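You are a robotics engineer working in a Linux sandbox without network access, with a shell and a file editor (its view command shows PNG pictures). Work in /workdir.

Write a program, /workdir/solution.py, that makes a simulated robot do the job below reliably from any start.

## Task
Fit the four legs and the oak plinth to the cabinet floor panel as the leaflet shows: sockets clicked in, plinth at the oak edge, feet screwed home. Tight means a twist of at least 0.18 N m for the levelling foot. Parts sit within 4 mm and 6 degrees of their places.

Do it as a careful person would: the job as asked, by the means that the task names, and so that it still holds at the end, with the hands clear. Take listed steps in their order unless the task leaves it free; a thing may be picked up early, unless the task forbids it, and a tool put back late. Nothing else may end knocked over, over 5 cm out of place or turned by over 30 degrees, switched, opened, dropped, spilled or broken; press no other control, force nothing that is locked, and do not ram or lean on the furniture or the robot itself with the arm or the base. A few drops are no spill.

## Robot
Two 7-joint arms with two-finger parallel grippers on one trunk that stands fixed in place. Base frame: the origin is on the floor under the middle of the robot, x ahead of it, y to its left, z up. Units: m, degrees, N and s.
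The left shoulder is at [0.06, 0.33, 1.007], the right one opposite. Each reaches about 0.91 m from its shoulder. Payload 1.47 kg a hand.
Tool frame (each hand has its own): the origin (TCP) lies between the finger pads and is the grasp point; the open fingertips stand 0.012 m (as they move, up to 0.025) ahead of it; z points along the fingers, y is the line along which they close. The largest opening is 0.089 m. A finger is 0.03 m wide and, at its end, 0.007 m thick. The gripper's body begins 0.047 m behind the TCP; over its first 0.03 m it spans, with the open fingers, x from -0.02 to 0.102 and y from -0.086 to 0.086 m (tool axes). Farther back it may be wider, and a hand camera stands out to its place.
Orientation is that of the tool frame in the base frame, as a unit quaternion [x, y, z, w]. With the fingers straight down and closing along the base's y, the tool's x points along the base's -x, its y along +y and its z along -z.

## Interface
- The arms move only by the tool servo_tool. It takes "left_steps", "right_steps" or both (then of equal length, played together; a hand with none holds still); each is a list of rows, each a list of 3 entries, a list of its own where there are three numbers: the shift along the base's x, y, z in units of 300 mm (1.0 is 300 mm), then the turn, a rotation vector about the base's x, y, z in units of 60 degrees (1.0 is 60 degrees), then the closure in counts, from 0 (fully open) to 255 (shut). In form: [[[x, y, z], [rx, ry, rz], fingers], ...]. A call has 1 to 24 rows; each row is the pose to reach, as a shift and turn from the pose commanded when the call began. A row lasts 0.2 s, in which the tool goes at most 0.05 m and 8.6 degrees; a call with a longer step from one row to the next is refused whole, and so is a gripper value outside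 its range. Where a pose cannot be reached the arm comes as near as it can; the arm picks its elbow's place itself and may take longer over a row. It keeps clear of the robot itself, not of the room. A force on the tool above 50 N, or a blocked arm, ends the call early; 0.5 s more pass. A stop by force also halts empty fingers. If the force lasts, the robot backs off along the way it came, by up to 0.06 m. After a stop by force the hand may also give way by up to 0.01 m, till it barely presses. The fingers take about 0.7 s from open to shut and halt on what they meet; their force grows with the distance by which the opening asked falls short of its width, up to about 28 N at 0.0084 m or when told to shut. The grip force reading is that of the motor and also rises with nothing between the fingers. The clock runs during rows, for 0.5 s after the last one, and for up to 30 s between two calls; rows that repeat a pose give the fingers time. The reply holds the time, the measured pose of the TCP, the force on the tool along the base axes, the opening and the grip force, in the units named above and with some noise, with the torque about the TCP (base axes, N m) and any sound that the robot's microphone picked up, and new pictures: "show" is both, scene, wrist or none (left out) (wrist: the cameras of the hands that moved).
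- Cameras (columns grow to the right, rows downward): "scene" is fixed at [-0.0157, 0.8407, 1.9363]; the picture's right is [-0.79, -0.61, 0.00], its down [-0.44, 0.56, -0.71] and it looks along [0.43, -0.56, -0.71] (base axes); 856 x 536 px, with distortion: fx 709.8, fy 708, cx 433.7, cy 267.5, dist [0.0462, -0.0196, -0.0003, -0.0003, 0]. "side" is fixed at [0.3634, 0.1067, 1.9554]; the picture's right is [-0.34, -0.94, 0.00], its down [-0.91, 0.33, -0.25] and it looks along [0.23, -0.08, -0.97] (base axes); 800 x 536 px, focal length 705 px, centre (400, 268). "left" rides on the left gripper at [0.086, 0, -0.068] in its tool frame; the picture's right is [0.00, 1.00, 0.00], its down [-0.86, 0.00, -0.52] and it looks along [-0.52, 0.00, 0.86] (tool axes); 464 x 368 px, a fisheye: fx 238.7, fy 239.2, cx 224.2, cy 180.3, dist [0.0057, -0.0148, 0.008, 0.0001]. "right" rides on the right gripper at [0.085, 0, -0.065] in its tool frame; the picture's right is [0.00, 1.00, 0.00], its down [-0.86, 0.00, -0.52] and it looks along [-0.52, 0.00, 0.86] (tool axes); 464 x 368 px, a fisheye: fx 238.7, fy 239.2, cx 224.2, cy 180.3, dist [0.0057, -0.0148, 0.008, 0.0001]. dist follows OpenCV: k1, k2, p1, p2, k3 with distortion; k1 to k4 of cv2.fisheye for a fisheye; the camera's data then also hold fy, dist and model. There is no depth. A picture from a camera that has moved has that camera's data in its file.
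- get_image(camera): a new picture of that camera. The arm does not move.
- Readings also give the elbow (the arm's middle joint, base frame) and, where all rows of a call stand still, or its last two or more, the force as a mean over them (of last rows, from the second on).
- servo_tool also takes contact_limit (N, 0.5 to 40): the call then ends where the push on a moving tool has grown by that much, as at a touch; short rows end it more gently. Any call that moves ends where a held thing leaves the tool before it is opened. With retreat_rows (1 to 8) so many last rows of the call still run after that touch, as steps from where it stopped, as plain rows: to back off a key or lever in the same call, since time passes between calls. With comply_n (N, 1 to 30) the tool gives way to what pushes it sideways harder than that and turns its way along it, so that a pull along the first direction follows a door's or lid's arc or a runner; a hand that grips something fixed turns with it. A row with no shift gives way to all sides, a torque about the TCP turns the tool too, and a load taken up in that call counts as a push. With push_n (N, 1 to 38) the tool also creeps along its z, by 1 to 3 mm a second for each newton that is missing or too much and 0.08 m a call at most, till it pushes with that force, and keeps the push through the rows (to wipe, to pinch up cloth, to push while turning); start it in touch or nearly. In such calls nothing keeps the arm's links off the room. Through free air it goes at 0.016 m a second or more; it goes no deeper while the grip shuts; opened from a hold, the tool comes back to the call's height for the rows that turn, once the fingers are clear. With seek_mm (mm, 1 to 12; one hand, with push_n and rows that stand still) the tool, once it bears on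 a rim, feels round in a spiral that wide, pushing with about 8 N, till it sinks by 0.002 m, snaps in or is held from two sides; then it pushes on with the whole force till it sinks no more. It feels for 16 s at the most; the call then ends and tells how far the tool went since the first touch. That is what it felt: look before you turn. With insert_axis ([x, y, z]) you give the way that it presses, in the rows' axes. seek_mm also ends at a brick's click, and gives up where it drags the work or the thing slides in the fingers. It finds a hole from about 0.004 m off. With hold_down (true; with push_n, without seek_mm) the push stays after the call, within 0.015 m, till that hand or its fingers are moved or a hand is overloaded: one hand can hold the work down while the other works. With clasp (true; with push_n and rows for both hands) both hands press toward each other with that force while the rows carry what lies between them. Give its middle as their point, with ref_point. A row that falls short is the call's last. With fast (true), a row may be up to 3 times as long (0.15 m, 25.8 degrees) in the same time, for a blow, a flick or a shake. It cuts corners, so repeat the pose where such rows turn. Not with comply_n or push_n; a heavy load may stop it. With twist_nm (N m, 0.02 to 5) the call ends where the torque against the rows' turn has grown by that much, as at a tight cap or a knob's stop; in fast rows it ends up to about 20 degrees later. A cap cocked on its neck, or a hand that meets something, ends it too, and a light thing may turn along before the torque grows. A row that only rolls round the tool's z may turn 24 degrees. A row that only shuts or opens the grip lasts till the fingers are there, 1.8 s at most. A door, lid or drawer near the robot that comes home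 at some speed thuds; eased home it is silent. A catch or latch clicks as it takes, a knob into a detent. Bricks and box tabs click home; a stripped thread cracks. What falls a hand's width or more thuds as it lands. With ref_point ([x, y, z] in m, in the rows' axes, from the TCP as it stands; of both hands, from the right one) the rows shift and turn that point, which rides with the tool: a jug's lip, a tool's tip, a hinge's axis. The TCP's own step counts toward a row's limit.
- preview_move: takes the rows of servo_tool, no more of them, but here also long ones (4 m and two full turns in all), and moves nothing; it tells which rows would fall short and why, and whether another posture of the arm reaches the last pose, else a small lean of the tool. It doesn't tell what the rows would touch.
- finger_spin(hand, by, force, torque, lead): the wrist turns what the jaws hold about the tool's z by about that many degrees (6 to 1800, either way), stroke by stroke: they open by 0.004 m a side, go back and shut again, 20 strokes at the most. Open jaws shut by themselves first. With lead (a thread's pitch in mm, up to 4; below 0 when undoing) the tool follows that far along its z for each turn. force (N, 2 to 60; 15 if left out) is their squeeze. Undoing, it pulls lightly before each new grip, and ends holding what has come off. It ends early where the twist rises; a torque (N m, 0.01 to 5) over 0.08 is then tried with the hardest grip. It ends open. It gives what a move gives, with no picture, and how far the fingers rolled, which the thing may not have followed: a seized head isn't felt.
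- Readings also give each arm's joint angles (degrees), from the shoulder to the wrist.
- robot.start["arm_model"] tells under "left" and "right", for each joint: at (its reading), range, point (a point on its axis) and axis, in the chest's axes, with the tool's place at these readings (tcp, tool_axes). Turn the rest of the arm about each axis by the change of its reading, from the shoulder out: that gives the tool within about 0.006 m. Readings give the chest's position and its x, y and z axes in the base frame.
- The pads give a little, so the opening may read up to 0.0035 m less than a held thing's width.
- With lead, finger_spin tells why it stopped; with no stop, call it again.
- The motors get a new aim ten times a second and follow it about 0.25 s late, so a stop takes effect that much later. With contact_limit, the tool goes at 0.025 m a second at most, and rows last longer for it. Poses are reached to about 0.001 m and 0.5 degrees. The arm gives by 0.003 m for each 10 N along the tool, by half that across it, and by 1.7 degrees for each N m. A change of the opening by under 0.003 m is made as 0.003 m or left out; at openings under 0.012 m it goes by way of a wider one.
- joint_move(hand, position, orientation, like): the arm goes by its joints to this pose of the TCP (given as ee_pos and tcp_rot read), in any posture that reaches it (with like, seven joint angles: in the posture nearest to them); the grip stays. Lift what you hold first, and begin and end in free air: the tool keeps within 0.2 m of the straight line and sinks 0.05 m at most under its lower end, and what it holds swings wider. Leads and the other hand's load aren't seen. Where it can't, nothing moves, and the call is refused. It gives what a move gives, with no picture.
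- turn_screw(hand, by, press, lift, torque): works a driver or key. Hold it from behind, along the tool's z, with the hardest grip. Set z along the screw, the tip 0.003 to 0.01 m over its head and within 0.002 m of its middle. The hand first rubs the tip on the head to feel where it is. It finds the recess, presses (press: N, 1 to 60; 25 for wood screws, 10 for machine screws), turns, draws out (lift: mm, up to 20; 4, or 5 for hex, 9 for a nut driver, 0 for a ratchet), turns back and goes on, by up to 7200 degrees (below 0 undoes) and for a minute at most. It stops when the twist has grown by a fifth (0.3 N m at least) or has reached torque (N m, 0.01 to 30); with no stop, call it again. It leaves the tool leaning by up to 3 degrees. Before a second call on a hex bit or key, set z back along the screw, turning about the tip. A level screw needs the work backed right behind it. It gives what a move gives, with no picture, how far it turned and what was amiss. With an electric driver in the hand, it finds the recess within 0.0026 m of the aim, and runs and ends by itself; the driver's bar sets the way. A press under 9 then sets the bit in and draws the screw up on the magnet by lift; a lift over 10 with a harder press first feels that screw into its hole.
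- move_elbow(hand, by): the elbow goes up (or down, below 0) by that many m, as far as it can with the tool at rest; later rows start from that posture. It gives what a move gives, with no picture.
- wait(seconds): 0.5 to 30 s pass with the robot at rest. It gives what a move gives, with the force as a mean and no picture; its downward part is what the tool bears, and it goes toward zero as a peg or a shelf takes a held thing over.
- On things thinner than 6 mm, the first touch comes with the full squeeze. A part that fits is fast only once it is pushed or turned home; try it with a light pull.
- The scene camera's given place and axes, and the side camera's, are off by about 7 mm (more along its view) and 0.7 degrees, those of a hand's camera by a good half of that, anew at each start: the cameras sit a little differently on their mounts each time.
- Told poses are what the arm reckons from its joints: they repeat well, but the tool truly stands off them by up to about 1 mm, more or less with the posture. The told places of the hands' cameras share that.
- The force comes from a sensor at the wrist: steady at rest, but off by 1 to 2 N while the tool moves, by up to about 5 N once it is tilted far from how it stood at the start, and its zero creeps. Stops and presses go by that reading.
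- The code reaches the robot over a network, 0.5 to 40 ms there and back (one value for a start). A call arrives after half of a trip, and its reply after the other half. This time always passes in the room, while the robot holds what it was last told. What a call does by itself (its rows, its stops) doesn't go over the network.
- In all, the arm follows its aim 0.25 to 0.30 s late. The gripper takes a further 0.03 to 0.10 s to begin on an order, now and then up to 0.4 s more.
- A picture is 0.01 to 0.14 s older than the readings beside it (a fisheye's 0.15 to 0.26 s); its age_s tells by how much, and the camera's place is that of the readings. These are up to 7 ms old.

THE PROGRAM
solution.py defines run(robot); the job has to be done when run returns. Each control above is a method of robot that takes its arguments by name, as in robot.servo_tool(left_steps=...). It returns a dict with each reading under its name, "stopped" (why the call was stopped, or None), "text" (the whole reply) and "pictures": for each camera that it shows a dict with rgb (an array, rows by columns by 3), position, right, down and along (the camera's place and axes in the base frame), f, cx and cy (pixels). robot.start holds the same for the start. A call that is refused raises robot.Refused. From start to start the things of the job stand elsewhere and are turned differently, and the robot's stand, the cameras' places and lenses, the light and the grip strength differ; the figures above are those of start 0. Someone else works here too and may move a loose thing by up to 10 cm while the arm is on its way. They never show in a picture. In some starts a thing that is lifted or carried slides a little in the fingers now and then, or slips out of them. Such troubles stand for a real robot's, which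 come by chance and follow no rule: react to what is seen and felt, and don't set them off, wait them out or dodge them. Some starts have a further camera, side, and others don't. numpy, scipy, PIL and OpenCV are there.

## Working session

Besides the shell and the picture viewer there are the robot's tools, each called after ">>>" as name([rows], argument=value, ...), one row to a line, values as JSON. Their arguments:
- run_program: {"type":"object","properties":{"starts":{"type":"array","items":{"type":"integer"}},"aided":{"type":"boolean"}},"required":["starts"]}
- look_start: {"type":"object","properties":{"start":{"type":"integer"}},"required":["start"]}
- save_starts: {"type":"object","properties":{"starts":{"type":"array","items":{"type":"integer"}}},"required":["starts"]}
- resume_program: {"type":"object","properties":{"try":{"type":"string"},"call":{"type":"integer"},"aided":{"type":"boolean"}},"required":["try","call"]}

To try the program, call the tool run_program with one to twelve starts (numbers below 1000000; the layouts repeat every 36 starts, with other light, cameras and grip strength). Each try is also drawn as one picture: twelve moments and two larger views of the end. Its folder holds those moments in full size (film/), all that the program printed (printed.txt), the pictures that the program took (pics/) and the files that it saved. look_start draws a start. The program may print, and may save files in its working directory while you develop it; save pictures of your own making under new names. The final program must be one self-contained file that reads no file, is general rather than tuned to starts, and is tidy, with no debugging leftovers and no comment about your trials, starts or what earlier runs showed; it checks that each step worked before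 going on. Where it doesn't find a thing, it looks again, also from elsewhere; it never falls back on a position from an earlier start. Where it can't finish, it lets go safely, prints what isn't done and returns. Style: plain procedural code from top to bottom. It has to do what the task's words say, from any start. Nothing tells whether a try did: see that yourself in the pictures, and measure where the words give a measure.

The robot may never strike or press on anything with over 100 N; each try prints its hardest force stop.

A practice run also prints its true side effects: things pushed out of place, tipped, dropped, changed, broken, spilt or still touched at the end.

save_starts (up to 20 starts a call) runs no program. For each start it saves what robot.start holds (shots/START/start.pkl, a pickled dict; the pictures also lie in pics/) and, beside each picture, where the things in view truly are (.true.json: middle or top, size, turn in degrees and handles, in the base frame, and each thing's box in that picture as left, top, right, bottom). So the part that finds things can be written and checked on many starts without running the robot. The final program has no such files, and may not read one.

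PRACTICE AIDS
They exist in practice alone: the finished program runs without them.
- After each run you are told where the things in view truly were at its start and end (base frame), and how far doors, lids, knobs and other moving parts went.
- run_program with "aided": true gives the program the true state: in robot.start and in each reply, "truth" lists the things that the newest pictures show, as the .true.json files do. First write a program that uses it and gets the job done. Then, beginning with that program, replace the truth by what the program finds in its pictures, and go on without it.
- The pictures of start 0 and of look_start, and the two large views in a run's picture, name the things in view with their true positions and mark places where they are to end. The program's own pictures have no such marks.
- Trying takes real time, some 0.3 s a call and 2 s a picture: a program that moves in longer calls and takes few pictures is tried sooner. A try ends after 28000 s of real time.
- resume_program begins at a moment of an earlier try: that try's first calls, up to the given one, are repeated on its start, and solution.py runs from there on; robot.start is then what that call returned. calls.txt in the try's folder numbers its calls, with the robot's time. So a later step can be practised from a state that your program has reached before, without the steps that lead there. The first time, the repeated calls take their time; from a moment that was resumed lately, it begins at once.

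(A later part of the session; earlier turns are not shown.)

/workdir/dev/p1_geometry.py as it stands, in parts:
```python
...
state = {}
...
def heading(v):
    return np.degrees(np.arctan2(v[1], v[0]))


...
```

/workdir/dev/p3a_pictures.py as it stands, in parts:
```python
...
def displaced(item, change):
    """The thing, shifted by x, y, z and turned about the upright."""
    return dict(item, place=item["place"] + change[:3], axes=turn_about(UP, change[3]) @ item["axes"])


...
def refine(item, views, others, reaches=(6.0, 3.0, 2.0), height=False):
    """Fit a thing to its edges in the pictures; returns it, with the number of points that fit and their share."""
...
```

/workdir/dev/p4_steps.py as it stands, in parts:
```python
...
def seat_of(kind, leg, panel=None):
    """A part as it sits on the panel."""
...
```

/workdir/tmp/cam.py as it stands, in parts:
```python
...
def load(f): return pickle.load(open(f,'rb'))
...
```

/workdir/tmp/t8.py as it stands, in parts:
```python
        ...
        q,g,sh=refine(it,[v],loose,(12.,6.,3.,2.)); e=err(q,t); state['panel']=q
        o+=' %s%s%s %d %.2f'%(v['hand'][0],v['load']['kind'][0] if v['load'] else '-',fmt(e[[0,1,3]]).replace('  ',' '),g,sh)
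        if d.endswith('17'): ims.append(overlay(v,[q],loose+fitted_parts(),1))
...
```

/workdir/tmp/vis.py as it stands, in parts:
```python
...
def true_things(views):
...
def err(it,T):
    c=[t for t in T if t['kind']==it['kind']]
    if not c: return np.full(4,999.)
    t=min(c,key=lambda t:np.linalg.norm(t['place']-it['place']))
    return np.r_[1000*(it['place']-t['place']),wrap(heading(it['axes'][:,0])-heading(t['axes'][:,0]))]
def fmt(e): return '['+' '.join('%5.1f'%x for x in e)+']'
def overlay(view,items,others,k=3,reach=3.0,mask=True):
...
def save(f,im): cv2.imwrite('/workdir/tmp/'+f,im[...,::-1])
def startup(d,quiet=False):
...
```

View /workdir/tmp/a.png

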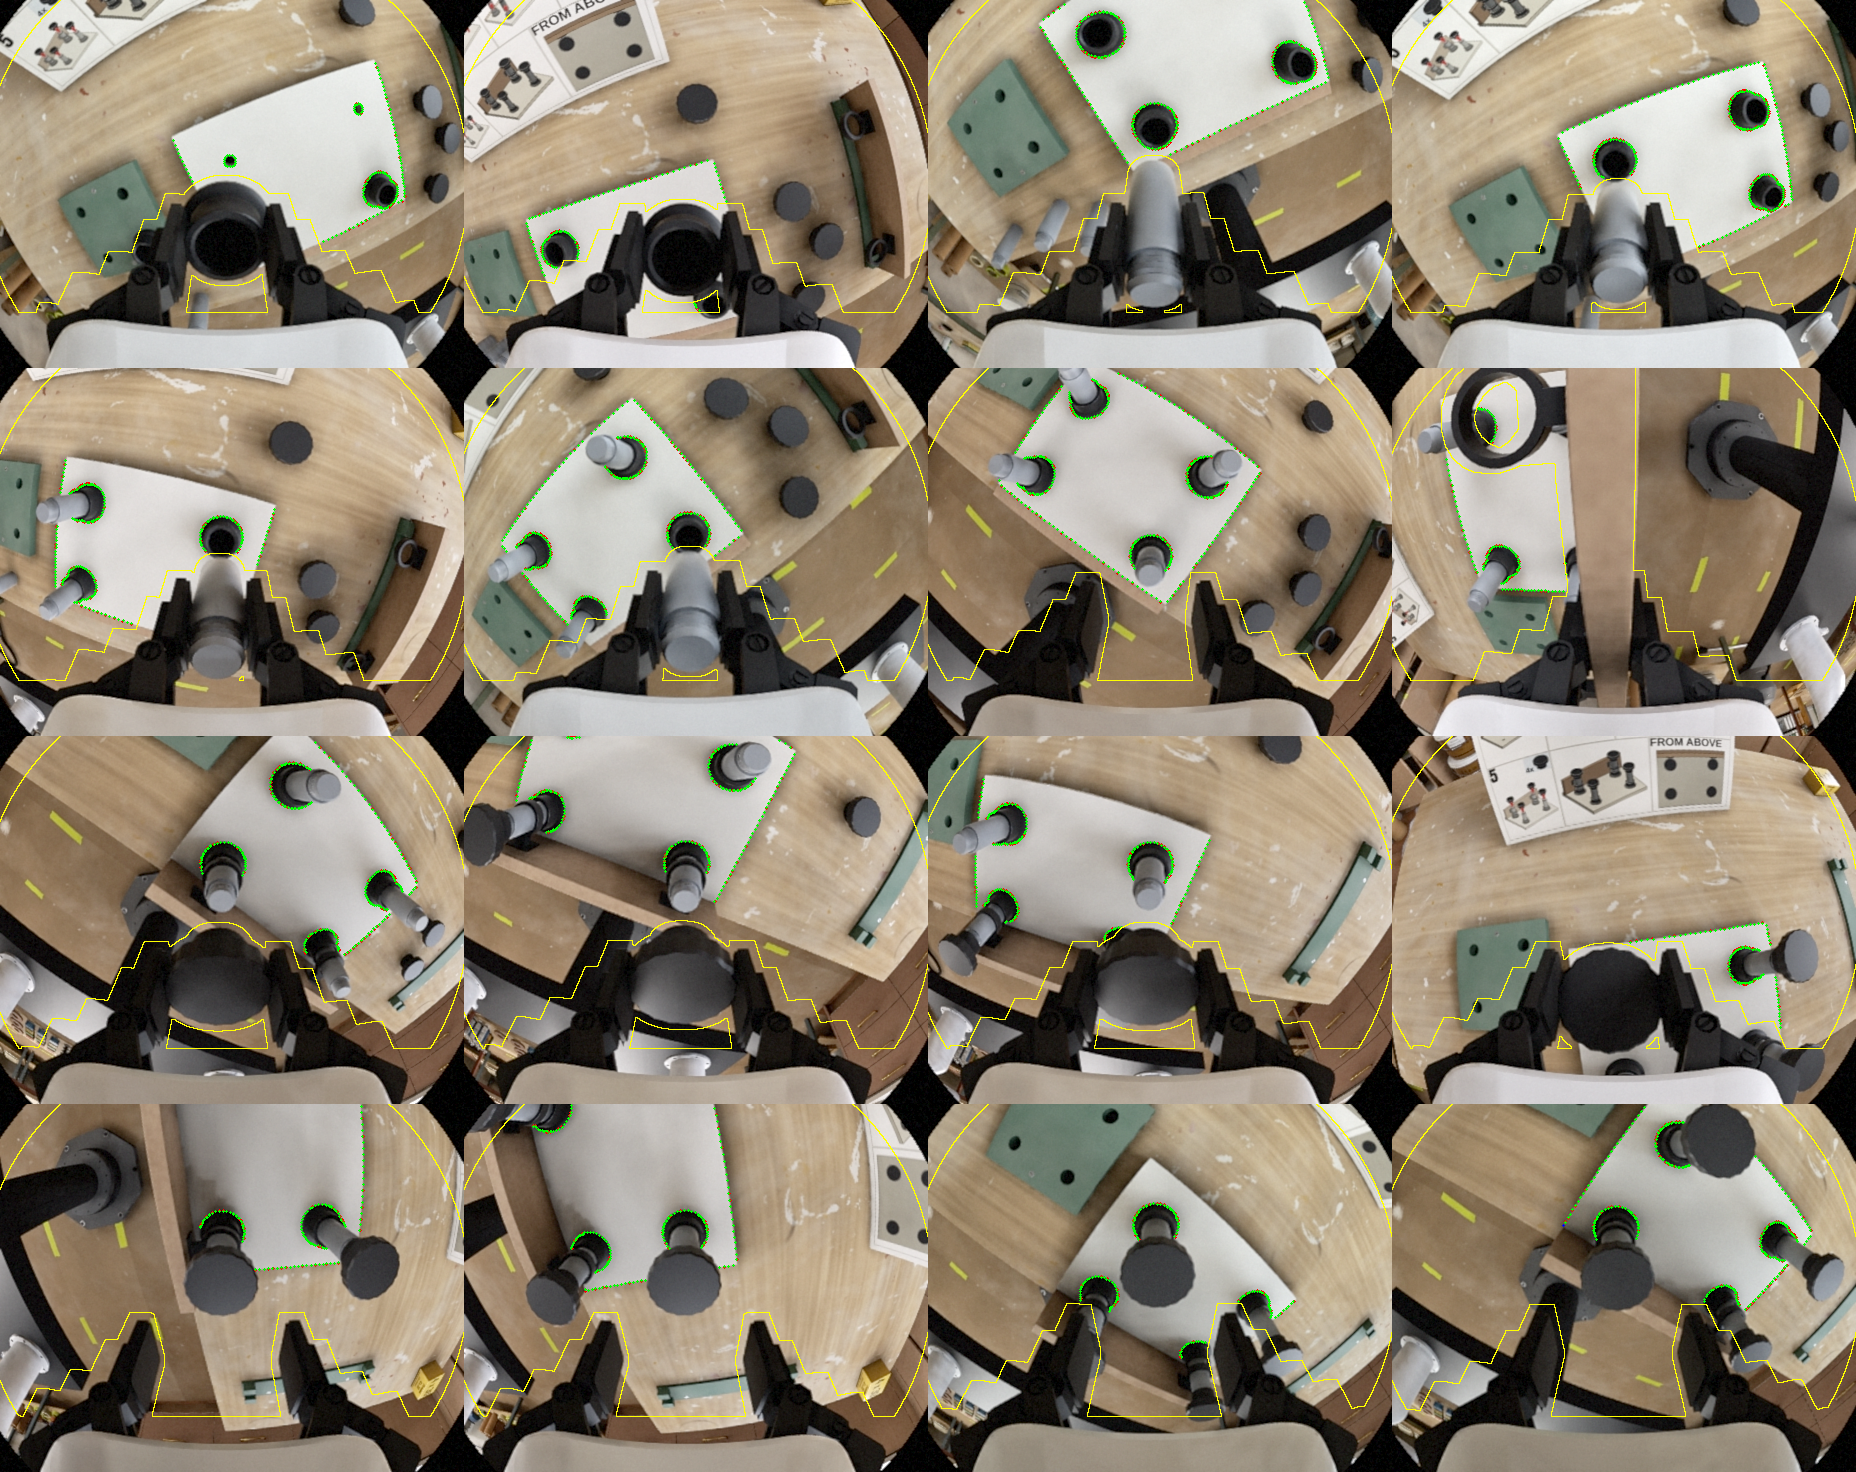

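```bash
cd /workdir && for s in 5 11 17; do grep -E "TIGHTEN|OPEN|STEP" runs/015_start$s/log.txt | awk '/TIGHTEN/{printf "\n%s %s:",$1,$2} /OPEN/{printf " | o %s/%s:",$3,$5} /STEP/{printf " %s/%s",$5,$7}' | cut -c1-300; done; echo; grep -A16 "TIGHTEN 2" runs/015_start17/log.txt | cut -c1-200 | sed 's/ q [-0-9 ]*/ /'; grep -B1 -A3 "push_n': 12" runs/015_start17/log.txt | head -9| cut -c1-200 | sed 's/ q [-0-9 ]*/ /'
```

```text
TIGHTEN 0: | o 0.01/-0.15: 0.16/-0.34 0.22/-0.39 0.29/-0.45 0.33/-0.48 0.36/-0.48 0.43/-0.56 0.57/-0.69 0.67/-0.74
TIGHTEN 2: | o 0.03/-0.17: 0.17/-0.34 0.22/-0.45 0.28/-0.4 0.39/-0.44 0.36/-0.49 0.6/-0.8 0.61/-0.78 0.55/-0.69
TIGHTEN 1: | o -0.05/-0.08: 0.12/-0.24 0.18/-0.26 0.25/-0.32 0.28/-0.36 0.32/-0.42 0.49/-0.5 0.66/-0.68 0.52/-0.51
TIGHTEN 3: | o -0.06/0.02: 0.06/-0.1 0.12/-0.15 0.17/-0.19 0.22/-0.34 0.23/-0.32 0.48/-0.5 0.54/-0.57 0.48/-0.48 | o -0.03/0.0: 0.41/-0.43 0.38/-0.45 0.49/-0.47 0.51/-0.48 0.43/-0.45 0.33/-0.33 0.46/-0.48 0.55/-0.6 | o -0.05/0.03: 0.53/-0.51 0.44/-0.46 0.3/-0.34 0.51/-0.5 0.55/-0.59 0.49/-0.53 0.42/

TIGHTEN 0: | o 0.0/-0.04: 0.17/-0.22 0.24/-0.31 0.33/-0.38 0.39/-0.45 0.54/-0.6 0.64/-0.68 0.55/-0.6 0.55/-0.58
TIGHTEN 2: | o 0.02/0.0: 0.13/-0.15 0.19/-0.2 0.22/-0.23 0.34/-0.33 0.31/-0.33 0.4/-0.42 0.54/-0.55 0.61/-0.62
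TIGHTEN 1: | o -0.03/0.09: 0.13/-0.12 0.17/-0.16 0.22/-0.18 0.28/-0.17 0.41/-0.39 0.37/-0.4 0.48/-0.46 0.58/-0.52
TIGHTEN 3: | o -0.03/0.03: 0.1/-0.15 0.16/-0.21 0.25/-0.26 0.28/-0.32 0.45/-0.5 0.45/-0.45 0.34/-0.32 0.45/-0.56 | o -0.03/0.0: 0.53/-0.54 0.53/-0.56 0.48/-0.46 0.34/-0.37 0.5/-0.56 0.53/-0.57 0.48/-0.54 0.41/-0.49 | o -0.05/0.01: 0.42/-0.46 0.59/-0.6 0.57/-0.58 0.45/-0.47 0.37/-0.41 0.45/-0.5 0.51/

TIGHTEN 0: | o -0.03/0.0: 0.12/-0.16 0.19/-0.23 0.21/-0.23 0.26/-0.29 0.28/-0.31 0.39/-0.4 0.59/-0.6 0.55/-0.61
TIGHTEN 2: | o -0.06/-0.01: 0.09/-0.15 0.16/-0.19 0.24/-0.27 0.25/-0.31 0.27/-0.28 0.49/-0.5 0.53/-0.54 0.5/-0.54
TIGHTEN 1: | o -0.01/-0.29: 0.08/-0.37 0.19/-0.48 0.22/-0.5 0.28/-0.59 0.32/-0.57 0.4/-0.61 0.55/-0.79 0.59/-0.81
TIGHTEN 3: | o -0.02/-0.43: 0.04/-0.51 0.21/-0.6 0.26/-0.65 0.3/-0.69 0.31/-0.69 0.53/-0.83 0.51/-0.86 0.4/-0.75 | o -0.01/-0.36: 0.41/-0.78 0.55/-0.87 0.59/-0.96 0.48/-0.87 0.4/-0.78 0.55/-0.97 0.61/-0.98 0.57/-0.92 | o -0.01/-0.41: 0.5/-0.86 0.41/-0.81 0.57/-0.95 0.62/-1.02 0.54/-0.94 0.47/-0.86 0

TIGHTEN 2 [  0.6979   0.0888   0.8264 -96.      88.    ] (np.float64(0.009908203861852757), array([ 0.6966,  0.0769,  0.881 , 80.    , 22.    ]))
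  #301 t=658.5 L n=4 [  0.7027   0.1389   0.9286 -95.8475  88.1737] F [0.3, 0.3, 0.7] Tz -0.01 w 0.0441 
  #302 t=659.4 L n=2 [  0.704    0.1384   0.8587 -95.9081  88.2113] F [0.7, 0.4, 1.4] Tz -0.08 w 0.0441 
  #303 t=661.2 L n=4 [  0.703    0.1383   0.8275 -95.7938  88.0969] F [0.1, 0.3, 0.9] Tz 0.0 w 0.0441 {'contact_limit': 5.0}  
  #304 t=663.8 L n=5 [  0.6978   0.0886   0.8266 -96.4162  87.724 ] F [0.1, 0.4, 0.9] Tz 0.0 w 0.0441 {'contact_limit': 5.0}  
  #305 t=664.9 L n=1 [  0.6976   0.0886   0.8265 -96.4162  87.724 ] F [-0.1, 0.5, 1.2] Tz 0.01 w 0.0296 
  #306 t=668.3 R n=14 [ 0.6974  0.0768  0.9256 79.7548 21.8919] F [-1.1, -0.3, 1.9] Tz -0.08 w 0.0659 
  #307 t=670.8 R n=5 [ 0.6955  0.0775  0.877  80.0526 21.9103] F [-0.9, 0.2, 0.4] Tz -0.07 w 0.0659 {'contact_limit': 5.0}  
  #308 t=671.8 R n=2 [ 0.697   0.0769  0.8806 80.0526 21.9103] F [-0.7, 0.4, 0.3] Tz -0.06 w 0.0659 
   OPEN turner -0.06 holder -0.01
  #309 t=673.3 R n=1 [ 0.6967  0.0769  0.8809 80.0388 21.9964] F [-2.2, 0.5, 0.4] Tz -0.07 w 0.0536 
  #310 t=674.3 R n=2 [ 0.6964  0.077   0.8806 75.3882 22.0025] F [-2.8, 0.5, 0.8] Tz 0.09 w 0.0536 
   STEP 0 0 turner 0.09 holder -0.15 az 75.4
  #311 t=675.2 R n=2 [ 0.6963  0.0768  0.8806 70.6149 22.1439] F [-3.1, 0.9, 0.7] Tz 0.16 w 0.0536 
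   STEP 0 1 turner 0.16 holder -0.19 az 70.6
  #312 t=676.2 R n=2 [ 0.6964  0.0769  0.8806 65.8209 22.0694] F [-3.2, 0.2, 0.1] Tz 0.24 w 0.0536 
   STEP 0 2 turner 0.24 holder -0.27 az 65.8
  #234 t=436.6 R n=5 [  0.5694  -0.1106   0.8847 143.0213  -0.2538] F [-0.1, -0.2, 0.4] Tz 0.0 w 0.0673 {'contact_limit': 5.0}  
  #235 t=443.6 R n=23 [  0.5704  -0.1108   0.8855 143.275    0.0361] F [0.1, -0.1, 0.2] Tz 0.0 w 0.0673 {'push_n': 12.0}  
  #236 t=450.8 R n=23 [  0.5703  -0.1114   0.8846 143.1662  -0.1449] F [-0.1, 0.0, 0.6] Tz -0.01 w 0.0673 {'push_n': 12.0}  
  #237 t=457.7 R n=23 [  0.5694  -0.1105   0.8853 143.3835  -0.2897] F [0.0, -0.1, 0.4] Tz -0.01 w 0.0673 {'push_n': 12.0}  
  #238 t=464.7 R n=23 [  0.5694  -0.1105   0.8854 143.3838  -0.036 ] F [0.0, 0.3, 0.3] Tz -0.01 w 0.0676 {'push_n': 12.0}  
  #239 t=471.7 R n=23 [  0.5696  -0.1107   0.8851 143.2749  -0.0722] F [0.0, -0.1, 0.4] Tz 0.0 w 0.0676 {'push_n': 12.0}  
  #240 t=472.9 R n=3 [  0.5696  -0.111    0.9455 143.1662  -0.0724] F [-0.2, 0.0, -0.1] Tz 0.0 w 0.0676 
CHECKPOINT 14 240
  #241 t=476.0 R n=13 [ 0.6932 -0.1128  0.9596 78.9643  0.2964] F [0.0, -0.1, 0.4] Tz 0.0 w 0.0676 
```

```bash
cd /workdir && python3 - <<'E'
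import json,glob
for k in range(36):
    T=[t for f in glob.glob('/workdir/shots/%d/pics/*.true.json'%k) for t in json.load(open(f))['things']]
    l=[t for t in T if 'leaflet' in t['name']]
    if k<2: print(set(t['name'] for t in T))
    if l: print(k,l[0]['centre'],l[0]['size'],l[0]['yaw'],l[0].get('tilt'),end=' | ')
E
cd tmp; cat > t9.py <<'E'
from vis import *
for d in sorted(glob.glob('runs/015*')):
    V,n,S,T=startup(d,True); o=d[-7:]
    for v in V[n:]:
        if v['tag']!='panel' or v['load'] or len(v['world']['fitted'])<13: continue
        TT=true_things([v]); state['fitted']=v['world']['fitted']
        state['panel'],g,sh=refine(displaced([x for x in TT if x['kind']=='panel'][0],np.array([0,0,state['table']-.74,0])),[v],[])
        for leg in range(4):
            f=seat_of('foot',leg); f['place'][2]=state['panel']['place'][2]+0.089
            if np.linalg.norm(f['place'][:2]-v['tool'][0][:2])>0.03: continue
            q,g,sh=refine(f,[v],[],height=True); o+=' %d %s z=%.1f %d %.2f'%(leg,fmt(err(q,TT)[:3]),1000*(q['place'][2]-state['panel']['place'][2]),g,sh)
    print(o)
E
python3 t9.py
```

```text
{'levelling foot', 'leg socket', 'leg tube', 'oak plinth', 'cabinet floor panel'}
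{'levelling foot', 'leg socket', 'leg tube', 'oak plinth', 'cabinet floor panel'}
start11 1 [ -0.3  -1.2  -1.3] z=92.8 53 0.91 3 [ -0.6  -1.7  -1.0] z=93.1 55 0.98 2 [  1.0   0.5  -0.3] z=93.7 55 1.00 0 [  0.8  -0.3  -1.5] z=92.5 50 0.89
start17 1 [  1.0   0.1  -2.5] z=91.4 52 0.90 3 [  0.6   0.2  -2.1] z=91.8 56 1.00 2 [ -0.1  -0.0  -1.4] z=92.5 55 1.00 0 [ -0.4  -0.2  -2.5] z=91.4 48 0.86
_start5 1 [  1.6  -1.0  -2.6] z=92.0 50 0.88 3 [  1.3  -0.5  -2.1] z=92.4 51 0.91 2 [  1.9   0.5  -1.1] z=93.5 55 0.98 0 [  0.8  -0.3  -3.6] z=91.0 49 0.89
_start8
```

```bash
cd /workdir/tmp; cat > t10.py <<'E'
from vis import *
ims=[]
for d in sorted(glob.glob('runs/015*')):
    V,n,S,T=startup(d,True); o=d[-7:]
    for v in V[n:]:
        if not v['load']: continue
        load=v['load']; w=dict(v,load=None); w.pop('own',None)
        a=np.radians(heading(v['tool'][1][:,1])+90)
        q,g,sh=refine(load,[w],[],height=True); e=err(q,[load]); et=err(q,true_things([v]))
        o+=' %s%s %d %.2f'%(load['kind'][0],fmt([e[0]*np.cos(a)+e[1]*np.sin(a),e[2]]).replace('  ',' '),g,sh)
        if d.endswith('11'): ims.append(overlay(w,[q],[],2)[(0 if load['kind']=='plinth' else 260):(400 if load['kind']=='plinth' else 660),260:660])
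    print(o)
save('a.png',np.vstack([np.hstack(ims[i:i+4]) for i in (0,5,9)]))
E
python3 t10.py
```

```text
start11 s[ -0.8 -0.1] 27 1.00 s[ -0.3 -0.4] 22 1.00 s[ -0.7 -0.4] 27 0.90 s[ -1.7 -1.9] 30 0.97 t[ 0.7  3.5] 9 0.38 t[ 2.6  2.9] 8 0.28 t[ 0.5  4.1] 10 0.43 t[ -0.7 -4.4] 10 0.32 p[ -2.9  0.9] 58 0.87 f[ -3.1 -0.8] 18 1.00 f[ -2.3 -1.4] 12 0.67 f[ -2.4 -0.4] 15 0.83 f[ -1.3 -1.4] 35 0.90
start17 s[ -2.2 -1.8] 24 1.00 s[ -1.5 -2.4] 22 1.00 s[ -1.9 -2.5] 22 1.00 s[ -0.1 -2.0] 35 1.00 t[ 0.3  0.7] 29 0.63 t[ 5.7  4.7] 14 0.41 t[ -2.2 -3.3] 9 0.28 t[ 0.5  0.9] 20 0.61 p[ -0.7 -0.3] 65 0.86 f[ -0.3 -1.2] 18 1.00 f[ 0.5 -1.0] 11 0.61 f[ -0.4 -0.8] 16 0.89 f[ -0.4 -2.4] 17 1.00
_start5 s[ -0.1 -1.6] 25 0.96 s[ 0.3 -2.4] 24 1.00 s[ 0.7 -2.3] 24 1.00 s[ 1.5 -0.9] 18 1.00 t[ 1.7 -1.5] 28 0.74 t[ -0.4 -4.6] 14 0.50 t[ 0.8 -0.7] 10 0.32 t[ 2.9  8.6] 11 0.50 p[ -1.1  0.7] 59 0.82 f[ 0.2 -1.6] 19 1.00 f[ -0.5 -1.5] 11 0.58 f[ 1.1 -0.9] 15 0.83 f[ 1.3 -0.9] 21 0.95
_start8 s[ -1.0 -1.6] 26 1.00 s[ 0.0 -2.5] 25 1.00 s[ 0.3 -2.6] 24 0.96 s[ 0.2 -0.9] 33 0.94 t[ 1.3  0.6] 28 0.74 t[ 1.2 -1.3] 14 0.47 t[ 0.8  0.3] 12 0.46 t[ 1.6  1.2] 23 0.68 p[ -1.0  0.1] 49 0.80 f[ -1.1 -1.5] 17 0.89 f[ -1.0 -1.7] 10 0.59
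```

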